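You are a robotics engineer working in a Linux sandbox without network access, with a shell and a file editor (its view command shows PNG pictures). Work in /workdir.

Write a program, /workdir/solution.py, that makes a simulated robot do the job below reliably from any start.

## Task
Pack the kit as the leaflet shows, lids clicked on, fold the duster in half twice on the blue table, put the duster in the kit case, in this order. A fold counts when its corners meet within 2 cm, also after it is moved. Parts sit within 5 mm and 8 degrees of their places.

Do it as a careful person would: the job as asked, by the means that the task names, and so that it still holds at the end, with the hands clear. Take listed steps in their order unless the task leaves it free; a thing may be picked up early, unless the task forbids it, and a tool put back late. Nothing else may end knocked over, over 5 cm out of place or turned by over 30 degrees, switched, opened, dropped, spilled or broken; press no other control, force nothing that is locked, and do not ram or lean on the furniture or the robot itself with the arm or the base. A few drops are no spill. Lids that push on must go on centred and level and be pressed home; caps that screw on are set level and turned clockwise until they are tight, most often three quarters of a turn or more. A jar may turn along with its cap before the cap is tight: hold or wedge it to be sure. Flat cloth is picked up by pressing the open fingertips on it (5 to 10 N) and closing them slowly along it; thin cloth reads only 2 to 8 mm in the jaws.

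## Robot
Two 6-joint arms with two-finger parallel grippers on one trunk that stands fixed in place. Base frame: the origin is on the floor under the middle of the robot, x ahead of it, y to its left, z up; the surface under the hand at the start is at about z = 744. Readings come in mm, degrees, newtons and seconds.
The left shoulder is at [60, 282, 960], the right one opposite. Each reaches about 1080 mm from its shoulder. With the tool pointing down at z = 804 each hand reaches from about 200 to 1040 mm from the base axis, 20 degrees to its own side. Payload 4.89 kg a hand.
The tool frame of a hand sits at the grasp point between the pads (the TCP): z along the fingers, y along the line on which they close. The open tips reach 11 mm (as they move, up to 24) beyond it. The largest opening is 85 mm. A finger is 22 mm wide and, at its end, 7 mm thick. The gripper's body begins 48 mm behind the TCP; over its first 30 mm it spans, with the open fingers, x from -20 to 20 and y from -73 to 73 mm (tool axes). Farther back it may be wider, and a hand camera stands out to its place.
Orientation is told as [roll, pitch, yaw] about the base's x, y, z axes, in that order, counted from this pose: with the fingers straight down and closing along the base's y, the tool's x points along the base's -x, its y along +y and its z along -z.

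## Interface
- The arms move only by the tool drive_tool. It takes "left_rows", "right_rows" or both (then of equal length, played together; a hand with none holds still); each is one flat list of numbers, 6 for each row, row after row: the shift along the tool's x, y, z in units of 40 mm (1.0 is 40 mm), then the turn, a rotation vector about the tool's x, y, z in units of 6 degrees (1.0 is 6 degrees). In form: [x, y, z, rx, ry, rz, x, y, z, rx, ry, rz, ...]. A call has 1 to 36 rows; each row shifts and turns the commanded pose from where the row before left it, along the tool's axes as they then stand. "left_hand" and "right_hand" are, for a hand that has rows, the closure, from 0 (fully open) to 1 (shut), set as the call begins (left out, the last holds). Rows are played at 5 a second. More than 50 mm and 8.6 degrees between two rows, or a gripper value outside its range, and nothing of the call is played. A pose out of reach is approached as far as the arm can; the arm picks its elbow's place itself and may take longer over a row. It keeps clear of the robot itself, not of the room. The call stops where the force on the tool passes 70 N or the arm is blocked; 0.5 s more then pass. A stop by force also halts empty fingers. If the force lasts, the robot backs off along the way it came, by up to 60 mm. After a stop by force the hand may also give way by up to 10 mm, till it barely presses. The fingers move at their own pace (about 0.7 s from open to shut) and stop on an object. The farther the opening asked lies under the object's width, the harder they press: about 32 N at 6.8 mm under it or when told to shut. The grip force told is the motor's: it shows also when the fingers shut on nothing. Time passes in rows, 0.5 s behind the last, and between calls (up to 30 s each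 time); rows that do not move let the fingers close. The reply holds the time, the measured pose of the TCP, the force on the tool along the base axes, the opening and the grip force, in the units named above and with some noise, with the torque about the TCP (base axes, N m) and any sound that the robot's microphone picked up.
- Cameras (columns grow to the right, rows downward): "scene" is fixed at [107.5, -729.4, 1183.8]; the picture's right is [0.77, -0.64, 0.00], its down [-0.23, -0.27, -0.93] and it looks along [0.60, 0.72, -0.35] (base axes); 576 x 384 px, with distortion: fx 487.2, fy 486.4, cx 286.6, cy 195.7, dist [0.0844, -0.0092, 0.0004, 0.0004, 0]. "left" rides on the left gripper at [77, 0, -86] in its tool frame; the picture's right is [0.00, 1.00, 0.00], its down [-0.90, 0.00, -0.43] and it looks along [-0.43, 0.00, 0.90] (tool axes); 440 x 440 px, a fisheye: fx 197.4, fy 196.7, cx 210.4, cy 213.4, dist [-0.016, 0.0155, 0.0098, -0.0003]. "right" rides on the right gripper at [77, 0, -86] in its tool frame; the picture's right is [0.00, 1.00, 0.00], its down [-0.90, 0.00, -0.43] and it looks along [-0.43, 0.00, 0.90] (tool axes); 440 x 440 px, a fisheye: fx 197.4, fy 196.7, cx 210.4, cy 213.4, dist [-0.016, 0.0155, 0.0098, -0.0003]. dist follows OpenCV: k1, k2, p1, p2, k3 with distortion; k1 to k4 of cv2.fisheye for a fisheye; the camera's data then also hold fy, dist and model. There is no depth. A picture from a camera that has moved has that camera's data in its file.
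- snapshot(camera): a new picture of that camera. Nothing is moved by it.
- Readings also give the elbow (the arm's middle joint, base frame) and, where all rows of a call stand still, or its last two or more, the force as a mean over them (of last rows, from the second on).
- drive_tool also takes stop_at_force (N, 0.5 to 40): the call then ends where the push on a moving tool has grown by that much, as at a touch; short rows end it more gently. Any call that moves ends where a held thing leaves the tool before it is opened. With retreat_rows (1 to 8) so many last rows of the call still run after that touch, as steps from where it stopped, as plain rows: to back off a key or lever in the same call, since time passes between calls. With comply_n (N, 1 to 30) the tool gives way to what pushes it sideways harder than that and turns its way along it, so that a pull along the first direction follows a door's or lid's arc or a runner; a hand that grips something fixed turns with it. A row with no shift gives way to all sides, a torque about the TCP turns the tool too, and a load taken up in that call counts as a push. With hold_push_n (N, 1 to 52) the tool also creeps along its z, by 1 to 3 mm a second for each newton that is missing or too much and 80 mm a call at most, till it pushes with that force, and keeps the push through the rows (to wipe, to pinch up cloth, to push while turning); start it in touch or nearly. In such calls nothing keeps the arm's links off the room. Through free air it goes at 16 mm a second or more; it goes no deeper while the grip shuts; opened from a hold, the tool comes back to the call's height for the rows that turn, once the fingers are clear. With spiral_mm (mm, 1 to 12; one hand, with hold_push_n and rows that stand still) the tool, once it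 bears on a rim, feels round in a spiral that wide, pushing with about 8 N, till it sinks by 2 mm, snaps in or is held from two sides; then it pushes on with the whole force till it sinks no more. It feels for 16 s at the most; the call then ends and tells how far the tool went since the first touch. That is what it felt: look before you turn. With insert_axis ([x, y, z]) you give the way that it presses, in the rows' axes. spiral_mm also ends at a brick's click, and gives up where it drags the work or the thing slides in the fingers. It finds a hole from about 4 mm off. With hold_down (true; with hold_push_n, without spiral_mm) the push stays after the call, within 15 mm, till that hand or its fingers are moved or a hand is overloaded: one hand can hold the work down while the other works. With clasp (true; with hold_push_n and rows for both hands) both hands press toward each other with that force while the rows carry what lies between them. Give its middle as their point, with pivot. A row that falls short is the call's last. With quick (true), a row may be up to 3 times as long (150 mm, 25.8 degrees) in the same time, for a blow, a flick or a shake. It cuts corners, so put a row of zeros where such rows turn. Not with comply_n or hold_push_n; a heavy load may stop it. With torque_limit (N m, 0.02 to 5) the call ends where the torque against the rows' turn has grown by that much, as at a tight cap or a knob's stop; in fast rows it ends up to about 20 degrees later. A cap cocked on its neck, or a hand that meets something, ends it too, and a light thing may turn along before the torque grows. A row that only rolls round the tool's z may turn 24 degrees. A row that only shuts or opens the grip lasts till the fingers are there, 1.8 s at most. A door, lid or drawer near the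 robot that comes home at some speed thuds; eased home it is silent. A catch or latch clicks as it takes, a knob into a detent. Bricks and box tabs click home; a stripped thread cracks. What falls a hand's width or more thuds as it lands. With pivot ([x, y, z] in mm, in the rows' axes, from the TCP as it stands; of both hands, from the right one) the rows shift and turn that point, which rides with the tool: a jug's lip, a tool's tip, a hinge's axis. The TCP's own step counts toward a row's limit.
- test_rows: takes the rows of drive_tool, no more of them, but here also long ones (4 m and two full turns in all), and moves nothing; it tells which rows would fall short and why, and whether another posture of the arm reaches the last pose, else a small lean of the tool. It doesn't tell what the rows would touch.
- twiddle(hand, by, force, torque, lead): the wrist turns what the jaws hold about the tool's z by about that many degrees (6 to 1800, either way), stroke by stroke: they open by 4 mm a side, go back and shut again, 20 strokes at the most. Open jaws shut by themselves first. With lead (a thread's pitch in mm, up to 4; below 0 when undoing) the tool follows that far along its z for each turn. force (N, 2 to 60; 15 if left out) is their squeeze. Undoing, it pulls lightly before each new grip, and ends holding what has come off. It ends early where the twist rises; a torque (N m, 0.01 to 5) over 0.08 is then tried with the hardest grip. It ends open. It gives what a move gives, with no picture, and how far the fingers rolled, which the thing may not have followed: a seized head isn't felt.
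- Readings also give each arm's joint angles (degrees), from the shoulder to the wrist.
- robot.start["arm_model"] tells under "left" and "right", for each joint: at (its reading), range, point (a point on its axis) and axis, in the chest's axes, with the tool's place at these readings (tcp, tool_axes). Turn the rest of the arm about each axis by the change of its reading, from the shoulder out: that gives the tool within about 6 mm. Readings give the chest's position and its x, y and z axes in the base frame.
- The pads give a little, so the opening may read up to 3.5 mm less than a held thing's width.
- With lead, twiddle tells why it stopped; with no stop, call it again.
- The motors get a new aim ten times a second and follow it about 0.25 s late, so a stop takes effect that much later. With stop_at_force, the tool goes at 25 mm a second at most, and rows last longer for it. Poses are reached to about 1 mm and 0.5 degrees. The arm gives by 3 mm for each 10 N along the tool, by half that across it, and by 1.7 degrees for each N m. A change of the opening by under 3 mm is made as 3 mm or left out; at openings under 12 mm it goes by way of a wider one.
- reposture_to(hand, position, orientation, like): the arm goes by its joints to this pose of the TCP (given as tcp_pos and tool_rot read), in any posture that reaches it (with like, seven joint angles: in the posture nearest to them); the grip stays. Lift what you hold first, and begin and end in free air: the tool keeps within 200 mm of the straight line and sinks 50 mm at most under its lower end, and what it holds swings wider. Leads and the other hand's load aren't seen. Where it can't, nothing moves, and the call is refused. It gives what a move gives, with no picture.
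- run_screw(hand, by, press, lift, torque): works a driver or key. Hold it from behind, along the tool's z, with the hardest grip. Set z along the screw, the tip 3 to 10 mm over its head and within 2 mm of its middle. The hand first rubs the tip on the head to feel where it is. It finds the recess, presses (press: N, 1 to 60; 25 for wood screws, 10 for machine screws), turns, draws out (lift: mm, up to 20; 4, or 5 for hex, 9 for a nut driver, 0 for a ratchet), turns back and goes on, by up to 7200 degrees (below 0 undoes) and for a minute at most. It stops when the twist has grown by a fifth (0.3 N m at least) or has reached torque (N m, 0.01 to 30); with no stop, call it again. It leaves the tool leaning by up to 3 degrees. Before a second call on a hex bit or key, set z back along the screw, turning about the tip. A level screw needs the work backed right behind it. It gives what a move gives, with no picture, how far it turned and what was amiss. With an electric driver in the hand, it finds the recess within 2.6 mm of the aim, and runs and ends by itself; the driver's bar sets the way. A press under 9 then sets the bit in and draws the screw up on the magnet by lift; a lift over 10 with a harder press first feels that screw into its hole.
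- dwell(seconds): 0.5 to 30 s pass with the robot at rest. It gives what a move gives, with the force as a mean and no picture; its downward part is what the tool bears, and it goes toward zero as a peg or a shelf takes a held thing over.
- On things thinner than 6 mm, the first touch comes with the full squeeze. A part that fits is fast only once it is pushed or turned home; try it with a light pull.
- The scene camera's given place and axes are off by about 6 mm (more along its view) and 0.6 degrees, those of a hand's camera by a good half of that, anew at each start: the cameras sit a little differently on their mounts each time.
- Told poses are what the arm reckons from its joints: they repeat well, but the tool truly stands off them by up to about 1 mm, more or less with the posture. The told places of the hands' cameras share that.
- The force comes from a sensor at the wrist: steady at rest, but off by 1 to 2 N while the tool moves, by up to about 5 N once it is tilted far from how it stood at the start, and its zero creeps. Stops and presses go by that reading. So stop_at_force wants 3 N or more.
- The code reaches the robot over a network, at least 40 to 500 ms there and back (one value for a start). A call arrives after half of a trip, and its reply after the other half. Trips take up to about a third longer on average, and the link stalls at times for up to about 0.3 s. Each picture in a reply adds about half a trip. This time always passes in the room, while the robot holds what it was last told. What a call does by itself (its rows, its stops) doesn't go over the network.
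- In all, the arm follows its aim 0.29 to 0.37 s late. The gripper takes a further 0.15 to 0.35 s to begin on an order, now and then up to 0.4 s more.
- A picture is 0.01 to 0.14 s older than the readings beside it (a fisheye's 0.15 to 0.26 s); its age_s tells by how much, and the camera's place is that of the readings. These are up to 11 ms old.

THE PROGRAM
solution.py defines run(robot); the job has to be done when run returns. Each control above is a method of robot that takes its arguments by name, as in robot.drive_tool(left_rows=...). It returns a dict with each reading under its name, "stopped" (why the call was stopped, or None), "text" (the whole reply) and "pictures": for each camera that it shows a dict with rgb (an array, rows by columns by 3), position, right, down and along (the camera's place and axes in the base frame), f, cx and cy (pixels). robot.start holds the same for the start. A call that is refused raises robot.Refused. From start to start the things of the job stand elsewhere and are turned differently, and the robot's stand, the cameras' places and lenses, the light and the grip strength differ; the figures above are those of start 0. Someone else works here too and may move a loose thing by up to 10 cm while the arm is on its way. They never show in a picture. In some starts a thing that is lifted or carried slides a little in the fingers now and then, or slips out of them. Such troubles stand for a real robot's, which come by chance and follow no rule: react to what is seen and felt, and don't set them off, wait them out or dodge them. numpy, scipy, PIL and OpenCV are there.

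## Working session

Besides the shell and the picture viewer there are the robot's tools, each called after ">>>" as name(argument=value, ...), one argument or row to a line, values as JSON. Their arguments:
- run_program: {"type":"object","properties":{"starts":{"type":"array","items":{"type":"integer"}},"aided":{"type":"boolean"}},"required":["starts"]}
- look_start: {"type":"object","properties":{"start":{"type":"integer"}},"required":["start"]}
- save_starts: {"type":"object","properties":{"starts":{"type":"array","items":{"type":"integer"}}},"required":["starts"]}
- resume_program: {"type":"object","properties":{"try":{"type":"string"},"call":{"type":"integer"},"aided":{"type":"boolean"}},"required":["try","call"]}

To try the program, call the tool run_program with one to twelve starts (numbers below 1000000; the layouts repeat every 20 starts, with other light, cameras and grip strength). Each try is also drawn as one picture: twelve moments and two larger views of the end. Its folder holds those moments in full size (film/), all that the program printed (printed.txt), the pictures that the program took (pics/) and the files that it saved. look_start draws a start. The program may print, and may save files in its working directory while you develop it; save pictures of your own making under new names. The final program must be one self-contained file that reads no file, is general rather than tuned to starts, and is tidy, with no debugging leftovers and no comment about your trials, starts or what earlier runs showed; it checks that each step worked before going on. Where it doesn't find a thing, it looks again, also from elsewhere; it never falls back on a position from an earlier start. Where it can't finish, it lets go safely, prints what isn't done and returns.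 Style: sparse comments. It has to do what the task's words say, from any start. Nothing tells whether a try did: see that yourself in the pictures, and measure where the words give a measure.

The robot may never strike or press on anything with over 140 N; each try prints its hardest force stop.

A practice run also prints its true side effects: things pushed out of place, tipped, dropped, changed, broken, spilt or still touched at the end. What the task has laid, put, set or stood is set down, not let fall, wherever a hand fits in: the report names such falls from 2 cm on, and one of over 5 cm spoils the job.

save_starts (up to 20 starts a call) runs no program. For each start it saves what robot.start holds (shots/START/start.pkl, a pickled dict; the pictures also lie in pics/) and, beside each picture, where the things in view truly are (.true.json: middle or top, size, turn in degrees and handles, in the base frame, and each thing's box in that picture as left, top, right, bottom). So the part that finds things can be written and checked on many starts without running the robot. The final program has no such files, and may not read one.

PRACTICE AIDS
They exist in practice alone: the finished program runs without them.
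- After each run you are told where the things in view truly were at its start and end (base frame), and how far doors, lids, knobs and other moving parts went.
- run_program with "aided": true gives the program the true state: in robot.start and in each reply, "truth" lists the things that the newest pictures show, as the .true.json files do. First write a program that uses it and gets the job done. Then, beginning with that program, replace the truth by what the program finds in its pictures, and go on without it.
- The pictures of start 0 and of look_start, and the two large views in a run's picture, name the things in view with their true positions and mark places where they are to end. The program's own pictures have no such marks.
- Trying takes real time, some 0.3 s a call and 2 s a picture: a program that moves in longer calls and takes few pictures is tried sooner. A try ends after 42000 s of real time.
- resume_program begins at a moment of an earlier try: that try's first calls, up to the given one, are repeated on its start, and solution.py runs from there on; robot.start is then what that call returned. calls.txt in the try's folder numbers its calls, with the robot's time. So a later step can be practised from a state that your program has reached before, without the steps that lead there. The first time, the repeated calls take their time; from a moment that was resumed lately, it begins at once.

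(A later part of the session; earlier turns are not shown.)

View /tmp/m.png

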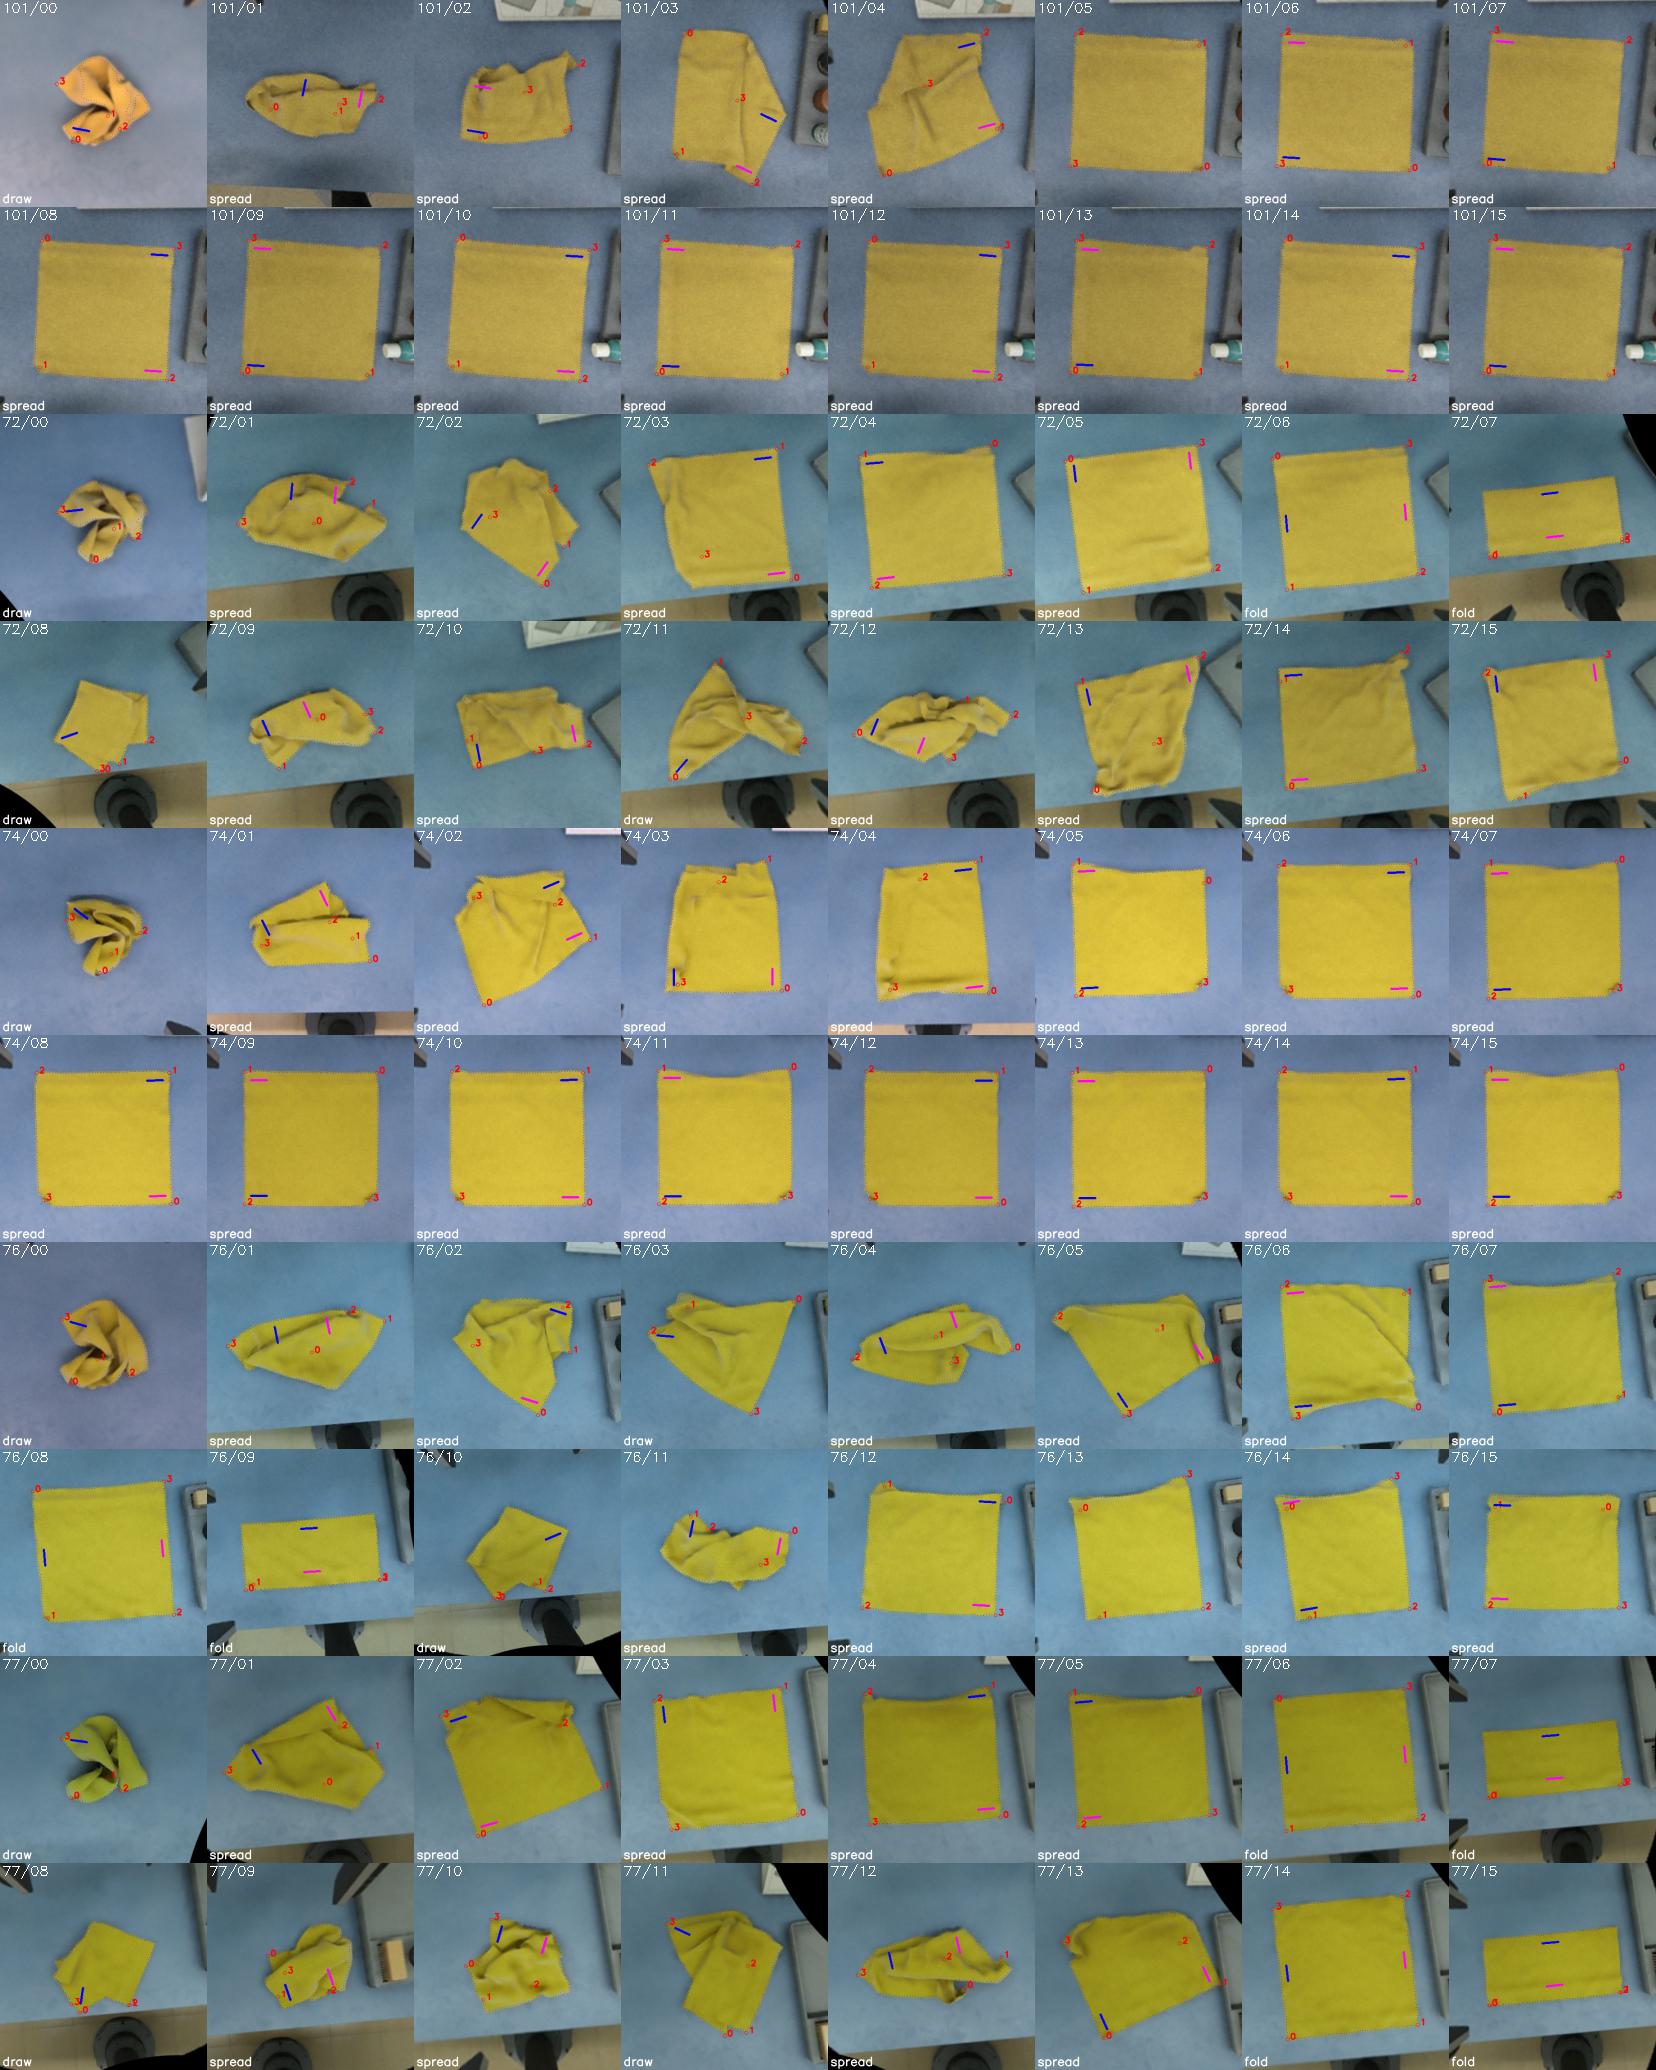

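```bash
cd /workdir && wc -l dev/src/* && ls dev
```

```text
  116 dev/src/1_base.py
  247 dev/src/2_vision.py
  174 dev/src/3_motion.py
  184 dev/src/4_room.py
  230 dev/src/5_pack.py
  613 dev/src/6_cloth.py
   98 dev/src/8_dbg.py
   13 dev/src/9_run.py
 1675 total
__pycache__
a.py
bot.py
build.py
cal24.pkl
callat.py
cam.py
cl0.py
cs.py
dry.py
ed.py
ex.sh
exp.py
exp036.py
exp042.py
exp043.py
fx.pkl
mont.py
off.py
pack0.py
peek.py
pinches.py
pstat.py
reach.py
show.sh
src
src_035
stack.py
sv.py
t1.py
t2.py
t3.py
t4.py
t5.py
t6.py
t7.py
t8.py
t9.py
tops.py
vis.py
```

```bash
cd /workdir && sed -n 1,520p dev/src/6_cloth.py
```

```text
PLEAT, CREASE = 42, 38  # openings that gather the cloth, to spread it and to fold it
OVERHANG = 33  # of the folded duster's corner over the table's edge, where a finger gets under it
STEPS = 16
Sheet = namedtuple("Sheet", "outline middle area")  # the outline runs anticlockwise, a point every 2 mm


def sheet_from(contour):
    closed = np.vstack([contour, contour[:1]])
    arc = vec(0, np.cumsum(norm(np.diff(closed, axis=0))))
    outline = np.stack([np.interp(np.arange(0, arc[-1], 2), arc, column) for column in closed.T], 1)
    moments, area = cv2.moments(outline.astype(np.float32)), cv2.contourArea(outline.astype(np.float32), True)
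    return Sheet(outline[::1 if area > 0 else -1], vec(moments["m10"], moments["m01"]) / moments["m00"], abs(area))


def corner_angles(outline, reach):
    ahead, behind = (np.roll(outline, k * reach // 2, 0) - outline for k in (-1, 1))
    return (bearing(behind) - bearing(ahead)) % 360


def squareness(outline):
    """How much each point of an outline looks like one of the cloth's own corners, from 0 to 1."""
    return np.mean([ramp(abs(corner_angles(outline, reach) - 90 - 120 / reach), 12 + 240 / reach, 4)
                    for reach in (12, 20, 32, 50, 80)], 0)


def straight_sides(outline, away):
    """Stretches of an outline that may be edges of the cloth: (merit, first, last), the best one first.

    Those that face the robot count less, as the cloth cannot be drawn over the table's edge by them."""
    count, corners, sides = len(outline), squareness(outline), []
    peaks = (corners == ndimage.maximum_filter1d(corners, 15, mode="wrap")) & (corners > 0.1)
    ends = np.flatnonzero(peaks | (np.arange(count) % 6 == 0))
    for first, last in itertools.permutations(ends, 2):
        chord, steps = outline[last] - outline[first], (last - first) % count
        if 135 < norm(chord) < 330 and steps < 0.7 * norm(chord):
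            inset = (outline[(first + np.arange(steps)) % count] - outline[first]) @ left_of(unit(chord))
            merit = corners[first] + corners[last] + norm(chord) / 200 - abs(inset).mean() / 12 + inset.min() / 25
            sides.append((merit - 0.6 * (left_of(unit(chord)) @ away > 0.42), first, last))
    return sorted(sides, reverse=True)


def four_sides(outline):
    """Lines through an outline's four sides: the corners where they meet and the share of each that is there."""
    box = cv2.boxPoints(cv2.minAreaRect(outline.astype(np.float32))).astype(float)
    box = box[np.argsort(bearing(box - box.mean(0)))]
    normals, offsets, shares = [], [], []
    for a, b in zip(box, np.roll(box, -1, 0)):
        along, inset = (outline - a) @ unit(b - a), (outline - a) @ left_of(unit(b - a))
        near = (inset < 35) & (along > 10) & (along < norm(b - a) - 10)
        terms = np.stack([1 - along / norm(b - a), along / norm(b - a)], 1)[near]
        lines = grid((-6, -6), (24, 24), 1).reshape(-1, 2)
        line = lines[np.exp(-((lines @ terms.T - inset[near]) / 3) ** 2).sum(1).argmax()]
        on = abs(terms @ line - inset[near]) < 4
        line = np.linalg.lstsq(terms[on], inset[near][on])[0]
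        a, b = np.array([a, b]) + line[:, None] * left_of(unit(b - a))
        normals.append(left_of(unit(b - a)))
        offsets.append(normals[-1] @ a)
        shares.append(2 * on.sum() / (norm(b - a) - 20))
    corners = [np.linalg.solve([normals[i - 1], normals[i]], [offsets[i - 1], offsets[i]]) for i in range(4)]
    return np.array(corners), vec(shares)


def side_lengths(corners):
    return norm(np.roll(corners, -1, 0) - corners)


def crease(tips, first):
    """The line that mirrors the side from tips[first] on, and the one opposite, onto themselves: point and direction."""
    a, b, c, d = np.roll(tips - tips.mean(0), -first, 0) @ (1, 1j)
    return tips.mean(0), toward(np.angle(a * b + c * d, deg=True) / 2)


def splay_for(span):
    """How far two hands with their fingertips this far apart have to lean away from each other."""
    return max(215 - span, 0) / 9.3


def level_reach(hand, pose):
    """The pose, pitched as far as the arm needs it to while both fingertips stay level; None if too far."""
    for pitch in sorted(range(-28, 29, 4), key=abs):
        pitched = pose + vec(0, 0, 0, 0, pitch * toward(pose[3]))
        if norm(pitched[4:]) < 31 and stretch_of(hand, pitched) < FULL_STRETCH - 2:
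            return pitched if abs(pose[3] - heading(hand, pose)) < 160 else None
    return None


def under(hand, xy, z, ahead, width, tilt=40.0, roll=0.0):
    """The pose whose lower fingertip is at this place, with the fingers leaning ahead."""
    cos, sin = toward(tilt)
    tip = vec(xy, z) + vec(sin * ahead, -cos) * tip_gain(width) + vec(cos * ahead, sin) * width / 2
    pose = vec(tip, wrap(bearing(ahead) - 90 * SIDE[hand], heading(hand, xy)), tilt * ahead)
    return pose_of(tip, frame(pose)[1] @ spin(0, -roll, 0), pose[3])


class Folder:
    """Spreads the duster, folds it and lays it in the case."""

    def __init__(self, room):
        self.room, self.rig = room, room.rig
        self.middle = room.cells[room.yellow].mean(0) if room.yellow.any() else room.on_table(300, 0)
        room.yellow[:] = False
        self.things = room.obstacles() + UP * room.z
        self.across = bearing(left_of(room.inward))
        self.held_line = self.length = self.looker = None
        self.areas, self.smoothed = [], False
        case = room.table_coordinates(self.things[room.gap_to_case(self.things) == 0])
        self.lane = max(case[:, 1].max() + 180, room.table_coordinates(vec(room.front[0] + 200, 0))[1])
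        self.margin = np.clip(760 - distance(room.packer, room.on_table(0, self.lane)), 0, 100) / 2

    def place(self, depth, sideways=0.0):
        return self.room.on_table(self.margin + depth, self.lane + sideways)

    def holds(self, hand):
        return 0.6 < self.rig.width(hand) < 16

    def gap_to_things(self, hand, pose):
        balls = arm_balls(hand, pose)
        return (cdist(balls[:, :3], self.things).min(1) - balls[:, 3]).min()

    def aside(self, hand, xy):
        """A waiting pose that leaves the other hand room to work here."""
        y = SIDE[hand] * np.clip(SIDE[hand] * xy[1] + 440, 100, 800)
        return vec(max(xy[0] - 130, 380), y, self.room.z + 220, 0, 0, 0)

    def trace_cloth(self, view):
        room = self.room
        points = at_height(grid(self.middle - 285, self.middle + 285, 1.5), room.z + 2)
        inside = room.gap_to_case(points) == 0
        points[..., 2] += inside * (TRAY_FLOOR + 3)
        row = (room.gap_to_case(points) < 15) & (abs(room.case_coordinates(points)[..., 1] / room.size - ROW) < 45)
        seen = view.sees(points)
        depth = room.table_coordinates(points)[..., 0]
        free = seen & (depth > -60) & ~(row & (view.colour("brown", points) > 0.3))
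        yellow = largest(ndimage.binary_opening((view.colour("yellow", points) > 0.35) & free & (depth > 2), iterations=2))
        if yellow.sum() < 2000:
            return None, False
        blue = pixels(cv2.GaussianBlur(view.blue, (0, 0), 0.6), view.project(points))
        around, beyond = ndimage.binary_dilation(yellow, iterations=7) & (depth > 2), free & (depth <= 2)
        cloth = around & free & (2 * blue < np.median(blue[yellow]) + np.median(blue[around & ~yellow]))
        if beyond.any():
            cloth |= beyond & (2 * blue < np.median(blue[yellow]) + np.quantile(blue[beyond], 0.3))
        cloth = ndimage.binary_propagation(yellow & cloth, mask=ndimage.binary_opening(cloth))
        border = max(cv2.findContours(cloth.astype(np.uint8), cv2.RETR_EXTERNAL, cv2.CHAIN_APPROX_NONE)[0], key=len)[:, 0]
        contour = ndimage.gaussian_filter1d(points[border[:, 1], border[:, 0], :2], 0.9, axis=0, mode="wrap")
        return sheet_from(contour), not (cloth & ~ndimage.binary_erosion(seen, iterations=2)).any()

    def look(self, height):
        """The duster's outline from above."""
        room, rig, sheet = self.room, self.rig, None
        for attempt in range(4):
            options = []
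            for hand, turn in itertools.product(HANDS, range(-140, 141, 20)):
                yaw = heading(hand, self.middle) + turn
                pose = vec(self.middle + 55 * toward(yaw), room.z + height + 40 * attempt, yaw, 0, 0)
                options.append((max(stretch_of(hand, pose), FULL_STRETCH) + 40 * (hand != room.packer)
                                + 99 * (elbow_room(hand, pose) < 0) + abs(yaw - rig.pose(hand)[3]) / 20, hand, pose))
            _, hand, pose = min(options, key=lambda o: o[0])
            rig.travel({hand: pose, OTHER[hand]: self.aside(OTHER[hand], pose)}, grip=85, rest=1)
            self.looker = hand
            view = rig.view(hand)
            sheet, whole = self.trace_cloth(view)
            dbg_sheet(self, view, sheet, whole)  #D
            if sheet:
                self.middle = sheet.middle
            else:
                yellow = largest(mean_seen(mosaic(room.overview(attempt), "yellow", at_height(room.cells, room.z))) > 0.4)
                self.middle = room.cells[yellow].mean(0) if yellow.any() else self.middle
            if whole:
                break
        if not sheet:
            raise Trouble("the duster is not in view")
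        return sheet

    def parallax(self, sheet, corners):
        """How far the outline shifts at each corner when seen from farther aside: half of the corner's height."""
        hand, pose = self.looker, self.rig.pose(self.looker)
        shifts = [pose + vec(sign * 170 * left_of(toward(pose[3])), 0, 0, 0, 0) for sign in (1, -1)]
        pose = max(shifts, key=lambda p: min(elbow_room(hand, p), FULL_STRETCH - stretch_of(hand, p)))
        self.rig.travel({hand: pose, OTHER[hand]: self.aside(OTHER[hand], pose)}, rest=1)
        view = self.rig.view(hand)
        other, _ = self.trace_cloth(view)
        tag("second")  #D
        if not other:
            raise Trouble("the duster is not in view")
        apart = cdist(sheet.outline, other.outline)
        near = cdist(corners, np.vstack([sheet.outline, other.outline])) < 40
        seen = view.sees(at_height(corners + 8 * unit(corners - sheet.middle), self.room.z))
        return (near * vec(apart.min(1), apart.min(0))).max(1) * seen

    def moved(self, poses, xy, height, turn=0.0, tilt=0.0, wider=0.0):
        """The poses of the hands, moved as one; tilt points the fingers away from the robot."""
        middle = np.mean([p[:2] for p in poses.values()], 0)
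        swing = spin(-tilt * left_of(self.room.inward), 0) @ spin(0, 0, turn)
        arms = {hand: spin(0, 0, turn)[:2, :2] @ (p[:2] - middle) for hand, p in poses.items()}
        return {hand: pose_of(vec(xy + arms[hand] + unit(arms[hand]) * wider / 2, self.room.z + height),
                              swing @ frame(p)[1], p[3] + turn) for hand, p in poses.items()}

    def go(self, stations, **options):
        return self.rig.move({hand: [s[hand] for s in stations] for hand in stations[0]}, **options)

    def carry(self, stations, **options):
        touched = self.go(stations, **options)
        if not all(self.holds(hand) for hand in stations[0]):
            raise Trouble("the duster slipped from the fingers")
        return touched

    def skew(self, poses):
        """The turn that brings the two hands side by side."""
        return wrap(self.across - bearing(poses["left"][:2] - poses["right"][:2]))

    def approach(self, poses):
        middle, turn = (poses["left"][:2] + poses["right"][:2]) / 2, self.skew(poses)
        wider = max(330 - 2 * norm(poses["left"][:2] - middle), 0)
        return [self.moved(poses, middle, 60 + 110 * t, turn * t, wider=wider * t) for t in (1, 0.67, 0.33, 0)]

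    def two_hand_grip(self, left, right):
        """Poses for a pinch at both points, closing across the line between them; None if there are none."""
        line, best, most = wrap(bearing(left - right), self.across), None, 0
        if abs(line - self.across) > 115:
            return None
        for more, flips in itertools.product((0, 6, 12), ((0, 0), (0, 180), (180, 0))):
            splay = (splay_for(norm(left - right)) + more) * toward(line)
            poses = {"left": level_reach("left", vec(left, self.room.z, line - 180 + flips[0], -splay)),
                     "right": level_reach("right", vec(right, self.room.z, line - flips[1], splay))}
            if any(p is None for p in poses.values()):
                continue
            for p in poses.values():
                p[:2] += 0.3 * p[4:]
            gap = min(gap_between_arms(poses), *[min(self.gap_to_things(*item), elbow_room(*item) + 15) for item in poses.items()])
            merit = min(gap, 30) + 20 - more - sum(flips) / 30
            if gap > 10 and merit > most and min(map(gap_between_arms, self.approach(poses))) > 5:
                best, most = poses, merit
        return best

    def press(self, poses, width, force):
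        """Sets the fingertips on the cloth with this force; tells what the wrists then read."""
        rig, hands = self.rig, list(poses)
        rig.move({hand: p + vec(0, 0, 16 - tip_gain(width) + 0.2 * norm(p[4:]), 0, 0, 0) for hand, p in poses.items()},
                 step=25, rest=2)
        zero = {hand: np.clip(rig.force(hand)[2], -2, 2) for hand in hands}
        for hand in hands:
            rig.shift([hand], -45 * UP, step=2.5, stop_at_force=3)
        for _ in range(4):
            rig.stay(hands, 4, hold_push_n=force + max(zero.values()))
            if all(rig.force(hand)[2] - zero[hand] > force - 1.5 for hand in hands):
                break
        return force + max(zero.values())

    def pinch(self, poses, width, slowly=False):
        """Presses the open fingertips on the cloth and closes them along it; slowly, they take two layers alike."""
        rig, hands = self.rig, list(poses)
        force = self.press(poses, width, 7)
        for opening in range(width - 5, 12, -6) if slowly else ():
            rig.stay(hands, 2, grip=opening, hold_push_n=force)
        rig.stay(hands, 5, grip=0, hold_push_n=force)
        rig.shift(hands, UP * 14, step=7)
        dbg("WIDTH", [rig.width(hand) for hand in hands])  #D
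        if not all(self.holds(hand) for hand in hands):
            self.unpinch(poses, width)
            raise Trouble("the fingers missed the duster")
        return {hand: rig.pose(hand) for hand in hands}

    def unpinch(self, poses, width, pull=None):
        """Opens the fingers while they press on the cloth, which pulls the pinched pleat flat."""
        rig, hands = self.rig, list(poses)
        force = self.press(poses, 0, 4)
        for opening in np.linspace(0, width, 4)[1:]:
            rig.stay(hands, 3, grip=opening, hold_push_n=force)
        if pull is not None:
            rig.shift(hands, vec(pull, 0), step=6, hold_push_n=force)
        rig.shift(hands, 30 * UP, step=10)
        rig.rise(hands, self.room.z + 150)

    def release(self, hands, width=30):
        rig = self.rig
        rig.stay(hands, 3, grip=width)
< truncated lines 277-289 >
...m.size, 0))
                pose = level_reach(hand, vec(tip + 35 * inward, room.z + floor, yaw, 0, 0))
                if pose is not None and room.table_coordinates(pose)[0] > 25:
                    options.append((corners[i] + (tip - sheet.middle)[1] / 500 - abs(askew) / 200 - norm(pose[4:]) / 150
                                    - distance(hand, tip) / 5000 + min(self.gap_to_things(hand, pose), 10) / 10, hand, pose))
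        if not options:
            raise Trouble("the duster is out of reach")
        _, hand, pose = max(options, key=lambda o: o[0])
        dbg_plan("draw", {hand: pose})  #D
        self.rig.travel({hand: pose + vec(0, 0, 130, 0, 0, 0), OTHER[hand]: self.aside(OTHER[hand], min(
            pose[:2], self.place(135, -SIDE[hand] * 150), key=lambda p: p[1] * SIDE[hand]))}, grip=PLEAT)
        self.pinch({hand: pose}, PLEAT)
        outer = np.sign(left_of(toward(pose[3])) @ (pose[:2] - sheet.middle)) * SIDE[hand]
        yaw = wrap(self.across - 90 * outer, heading(hand, self.place(135)))
        yaw = np.clip(yaw, *(heading(hand, self.place(135)) + vec(-140, 140)))
        way = [{hand: vec(self.place(135, 45 + sideways * SIDE[hand]), room.z + height, yaw, 0, 0)}
               for sideways, height in ((-190, 400), (-190, 370), (125, 55), (165, 18), (165, 0))]
        self.carry([{hand: pose + vec(0, 0, 200, 0, 0, 0)}, way[0]], step=30, rest=6)
        self.carry(way[1:4], step=22)
        self.unpinch(way[4], PLEAT)
        self.middle, self.held_line = self.place(135, 45), None

    def spread(self, sheet):
        """Takes the likeliest edge in both hands, pulls it taut and lays the duster down behind it."""
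        room, outline, tried = self.room, sheet.outline, []
        for merit, first, last in straight_sides(outline, room.inward):
            ends = outline[[first, last]]
            inward = left_of(unit(ends[1] - ends[0]))
            if len(tried) > 9:
                break
            if any(norm(ends - t).max() < 40 for t in tried):
                continue
            if self.held_line is not None and cdist(ends, self.held_line).min(1).max() < 45:
                continue
            tried.append(ends)
            points = []
            for along in (range(first + 8, first + 40), range(last - 8, last - 40, -1)):
                edge = np.take(outline, along, 0, mode="wrap")
                depths = [cv2.pointPolygonTest(outline.astype(np.float32), p, True) for p in edge + (PLEAT + 12) * inward]
                points.append(edge[np.minimum(depths, 8).argmax()] + (PLEAT / 2 + 10) * inward)
            usable = norm(points[0] - points[1]) > 95 and room.table_coordinates(np.array(points))[:, 0].min() > 28
            poses = usable and (self.two_hand_grip(*points[::-1]) or self.two_hand_grip(*points))
            dbg("side", merit, ends.ravel(), bool(poses))  #D
            if poses:
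                dbg_plan("spread", poses)  #D
                self.held_line = ends
                self.go(self.approach(poses), grip=PLEAT)
                self.lay_out(self.pinch(poses, PLEAT), toward(bearing(inward) + self.skew(poses)) @ room.inward > 0)
                return
        self.draw_out(sheet)

    def leaning(self, poses, xy, height, turn, lean):
        """The hands at a station, their fingers pointing back at the robot, more so where the arms need the room."""
        options = [self.moved(poses, xy, height, turn, -tilt) for tilt in range(lean, 41, 5)]
        return max(options, key=lambda option: min(0, *[elbow_room(*item) for item in option.items()]))

    def shake(self):
        steps = np.diff(vec(0, [40, -40] * 4, 25, -15, np.zeros(4)))[:, None] * vec(self.room.inward, 0) / 40
        self.rig.play({hand: np.c_[steps @ self.rig.tool(hand)[1], 0 * steps] for hand in HANDS}, quick=True)

    def lay_out(self, poses, toward_robot):
        """Pulls the held edge taut and lays the duster down behind it, over the table's edge if that is the way."""
        middle, turn = (poses["left"][:2] + poses["right"][:2]) / 2, self.skew(poses)
        self.carry([self.moved(poses, middle + (self.place(190) - middle) * t, 80 + 250 * t ** 0.5, turn * t)
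                    for t in np.linspace(0, 1, 6)], step=30)
        poses = {hand: vec(self.rig.pose(hand)[:3], wrap(self.across, poses[hand][3] + turn, 180), 0, 0) for hand in HANDS}
        span = norm(poses["left"][:2] - poses["right"][:2])
        if span < 252:
            self.carry([self.moved(poses, self.place(190), 330, wider=260 - span)], step=3, stop_at_force=3.5)
            span = norm(self.rig.pose("left")[:2] - self.rig.pose("right")[:2]) - 6
        for hand, pose in poses.items():
            outward = SIDE[hand] * toward(self.across)
            pose[:2], pose[4:] = outward * span / 2, -outward * splay_for(span)
        self.carry([self.moved(poses, self.place(190), 360)])
        self.shake()
        dbg_hang(self, "span", span * (1 - 2 * toward_robot))  #D
        if toward_robot:
            end, way = 70, [self.moved(poses, self.place(depth), height)
                            for depth, height in ((370, 330), (370, 280), (300, 230), (100, 42), (70, 18))]
        else:
            end, way = 310, [self.leaning(poses, self.room.on_table(depth, self.lane), height, 0, 0)
                             for depth, height in ((-35, 350), (-35, 120), (50, 60), (160, 30), (self.margin + 310, 18))]
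        self.carry(way[:1], step=25, rest=4)
        self.carry(way[1:], step=20)
        onward = -1 if toward_robot else 1
        self.unpinch(self.moved(poses, self.place(end), 0), PLEAT, 24 * onward * self.room.inward)
        self.held_line = np.linspace(self.place(end + 50 * onward, -170), self.place(end + 50 * onward, 170), 30)
        self.middle = self.place(190)

    def smooth(self, corners, curled):
        """Sweeps curled corners open and presses them down."""
        room, rig = self.room, self.rig
        for corner in corners[curled]:
            out = unit(corner - corners.mean(0))
            hand = min(HANDS, key=lambda h: abs(distance(h, corner) - 550))
            yaw = wrap(bearing(out), heading(hand, corner), 180)
            way = [vec(corner - inset * out, room.z + height, yaw, 0, 0) for inset, height in ((75, 130), (75, 5), (14, 5))]
            rig.travel({hand: way[0], OTHER[hand]: self.aside(OTHER[hand], corner)}, grip=0)
            rig.move({hand: way[1]}, step=25)
            rig.move({hand: way[2]}, step=8)
            rig.shift([hand], -10 * UP, step=2, stop_at_force=3)
            rig.rise([hand], room.z + 150)

    def fold(self, poses, skew, end):
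        """Pinches the middle line so that the halves hang together, and draws them onto the table over its edge."""
        room = self.room
        if not poses:
            raise Trouble("the middle of the duster is out of reach")
        dbg_plan("fold", poses)  #D
        self.go(self.approach(poses), grip=CREASE)
        poses = self.pinch(poses, CREASE, slowly=True)
        middle = (poses["left"][:2] + poses["right"][:2]) / 2
        hang, turn, ahead = self.length / 2 - 18, self.skew(poses) + skew, toward(bearing(room.inward) + skew)
        inmost = room.table_coordinates(end)[0] + norm(poses["left"][:2] - middle) * abs(toward(skew)[1])
        edge = end - ahead * inmost / toward(skew)[0]
        self.carry([self.moved(poses, middle, hang + 40)], step=20)
        self.carry([self.leaning(poses, middle + (edge - 30 * ahead - middle) * t, hang + 40, turn * t, int(20 * t))
                    for t in np.linspace(0.125, 1, 8)], step=25, rest=5)
        dbg_hang(self, "hang", hang)  #D
        self.carry([self.leaning(poses, base + along * ahead, height, turn, lean) for base, along, height, lean in (
            (edge, -30, hang - 40, 20), (edge, 20, hang - 45, 25), (edge, 70, 45, 35), (edge, 105, 28, 35),
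            (end, -40, 18, 35), (end, -20, 14, 35))], step=12)
        self.release(HANDS, 20)
        self.middle, self.held_line = end - ahead * self.length / 4, None

    def middle_line(self, corners, side):
        """Where the fold that halves this side and the opposite one meets them."""
        mids = (corners + np.roll(corners, -1, 0))[[side, side + 2]] / 2
        middle, along = crease(corners, side)
        return middle + ((mids - middle) @ along)[:, None] * along

    def fold_once(self, corners):
        self.length = side_lengths(corners).mean()
        ends = max((self.middle_line(corners, side)[::order] for side in (0, 1) for order in (1, -1)),
                   key=lambda line: (line[0] - line[1]) @ toward(self.across))
        self.fold(self.two_hand_grip(*(ends + 14 * unit(ends[::-1] - ends))), 0, self.place(190))

    def plan_overhang(self):
        """Where the packing hand has room at the table's edge: the place, the duster's skew and the hand's."""
        room, hand, options = self.room, self.room.packer, []
        for sideways, (skew, askew) in itertools.product(range(-60, 141, 20), ((28, 0), (10, 45))):
            corner = room.on_table(-OVERHANG, self.lane - SIDE[hand] * sideways)
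            ahead = toward(bearing(room.inward) - SIDE[hand] * (45 - skew + askew))
            spare = min(elbow_room(hand, pose) for pose in self.way_under(self.bite(corner, ahead, askew), ahead))
            crowded = max(340 - distance(OTHER[hand], corner), 0)
            options.append((min(spare, 12) - askew / 4 - abs(sideways) / 50 - crowded, corner, SIDE[hand] * skew, askew))
        return max(options, key=lambda o: o[0])[1:]

    def fold_twice(self, corners):
        """The packing hand takes the open edge, so that the four corners come to lie on its side."""
        room, side = self.room, SIDE[self.room.packer]
        near, far = sorted(self.middle_line(corners, side_lengths(corners)[:2].argmax()), key=lambda p: p @ room.inward)
        points = [near + 26 * unit(far - near), far + 14 * unit(near - far)]
        corner, skew, _ = self.plan_overhang()
        ahead = toward(bearing(room.inward) + skew)
        end = corner + ahead * (self.length / 2 + OVERHANG + 24) - side * left_of(ahead) * (self.length / 4 + 6)
        self.fold(self.two_hand_grip(*points[::side]), skew, end)

    def slide(self, corners, by):
        """Pushes the folded duster by its far side toward the table's edge."""
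        room, rig, hand = self.room, self.rig, self.room.packer
        a, b = max(zip(corners, np.roll(corners, -1, 0)), key=lambda ends: sum(ends) @ room.inward)
        way = left_of(unit(b - a))
        xy = (a + b) / 2 - 21 * way
        pose = vec(xy, room.z - tip_gain(85), wrap(bearing(way), heading(hand, xy), 180), 0, 0)
        rig.travel({hand: pose + vec(0, 0, 110, 0, 0, 0), OTHER[hand]: self.aside(OTHER[hand], xy)}, grip=85)
        rig.move({hand: pose + vec(0, 0, 10, 0, 0, 0)}, step=25, rest=2)
        rig.shift([hand], -20 * UP, step=2, stop_at_force=3)
        rig.shift([hand], UP * (1 + 0.3 * np.clip(rig.force(hand)[2], 0, 8)))
        rig.shift([hand], vec(way * (16 - by / (way @ room.inward)), 0), step=4)
        rig.shift([hand], vec(-10 * way, 4))
        rig.rise([hand], room.z + 100)
        self.middle = corners.mean(0) + way * by / 2

    def bite(self, corner, ahead, askew):
        """Where the lower fingertip goes under the overhanging corner, clear of the table."""
        room = self.room
        tip = corner + 24 * ahead + SIDE[room.packer] * left_of(ahead) * askew / 4
        return tip - room.inward * max(room.table_coordinates(tip)[0] + 11 * abs(ahead @ left_of(room.inward)) + 5, 0)

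    def way_under(self, tip, ahead):
        return [under(self.room.packer, tip - back * ahead, self.room.z + height, ahead, 76)
                for back, height in ((40, 90), (40, -26), (12, -26), (0, 4))]

    def clasp(self, tip, ahead):
        """Takes the four corners by their faces; the lower finger stays where it is while the other one closes."""
        room, rig, hand = self.room, self.rig, self.room.packer
        way = self.way_under(tip, ahead)
        room.park(OTHER[hand])
        rig.move({hand: [way[0] + vec(60 * room.inward, 30, 0, 0, 0), way[0]]}, grip=76)
        rig.move({hand: way[1]}, step=15)
        rig.move({hand: way[2:]}, step=6)
        for width in (62, 49, 36, 24, 12, 0):
            rig.move({hand: under(hand, tip, room.z + 4, ahead, width)}, step=5, grip=width)
        rig.stay([hand], 1, grip=0)
        dbg("WIDTH", [rig.width(hand)]); dbg_hang(self, "clasped", 0)  #D
        if not self.holds(hand):
            raise Trouble("the fingers missed the duster")

    def way_into_tray(self, askew, hang):
        """Poses that lay the duster, held by a corner, square into the tray, and those that let go of it."""
        room, hand, options = self.room, self.room.packer, []
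        tray, floor = room.in_case(TRAY), room.z + TRAY_FLOOR
        for turn, tilt in itertools.product((45, 135, 225, 315), (30, 20, 10)):
            ahead = toward(room.case[2] + turn)
            xy = tray - (hang - 8 - self.length / 2.83) * ahead
            way = np.array([under(hand, xy + along * ahead, floor + height, ahead, width, tilt * share, askew / 1.5)
                            for along, height, width, share in (
                (hang + 5, hang + 5, 0, 0), (hang - 50, hang - 25, 0, 0.5), (50, 85, 0, 1), (15, 45, 0, 1), (4, 20, 0, 1),
                (4, 20, 14, 1), (4, 20, 28, 1), (4, 20, 40, 1), (-38, 75 - tilt, 40, 1))])
            way[:, 3] = wrap(way[:, 3], way[4, 3])
            options.append((min(self.gap_to_things(hand, way[4] + vec(0, 0, 15, 0, 0, 0)), 15) + tilt / 3
                            + min(min(elbow_room(hand, p), FULL_STRETCH - stretch_of(hand, p), 0,
                                      150 - abs(p[3] - heading(hand, p))) for p in way), way))
        return max(options, key=lambda o: o[0])[1]

    def stow(self, corners):
        """Carries the folded duster by its four corners, so that these stay together, and lays it in the tray."""
        room, rig, hand = self.room, self.rig, self.room.packer
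        corner, askew = self.open_corner(corners), self.plan_overhang()[2]
        ahead = toward(bearing(corners.mean(0) - corner) - SIDE[hand] * askew)
        tip, hang = self.bite(corner, ahead, askew), self.length / 1.414 - 20
        dbg_plan("stow", {hand: vec(tip, 0, bearing(ahead) + 90)})  #D
        self.clasp(tip, ahead)
        way = self.way_into_tray(askew, hang)
        top = hang + room.z + (PARTS["cap"].seat + CAP.height) * room.size + 25
        self.carry([{hand: under(hand, tip + along * unit(corners.mean(0) - corner), z, ahead, 0, tilt, askew * share)}
                    for along, z, tilt, share in ((8, room.z + 50, 32, 0), (30, room.z + 130, 10, 0.3),
                                                  (90, room.z + 210, 0, 0.6), (160, top, 0, 0.67))], step=20)
        dbg_hang(self, "up", hang)  #D
        self.carry([{hand: vec(way[0, :2], top, way[0, 3:])}], step=25, turn=6, rest=4)
        self.carry([{hand: pose} for pose in way[:5]], step=12)
```

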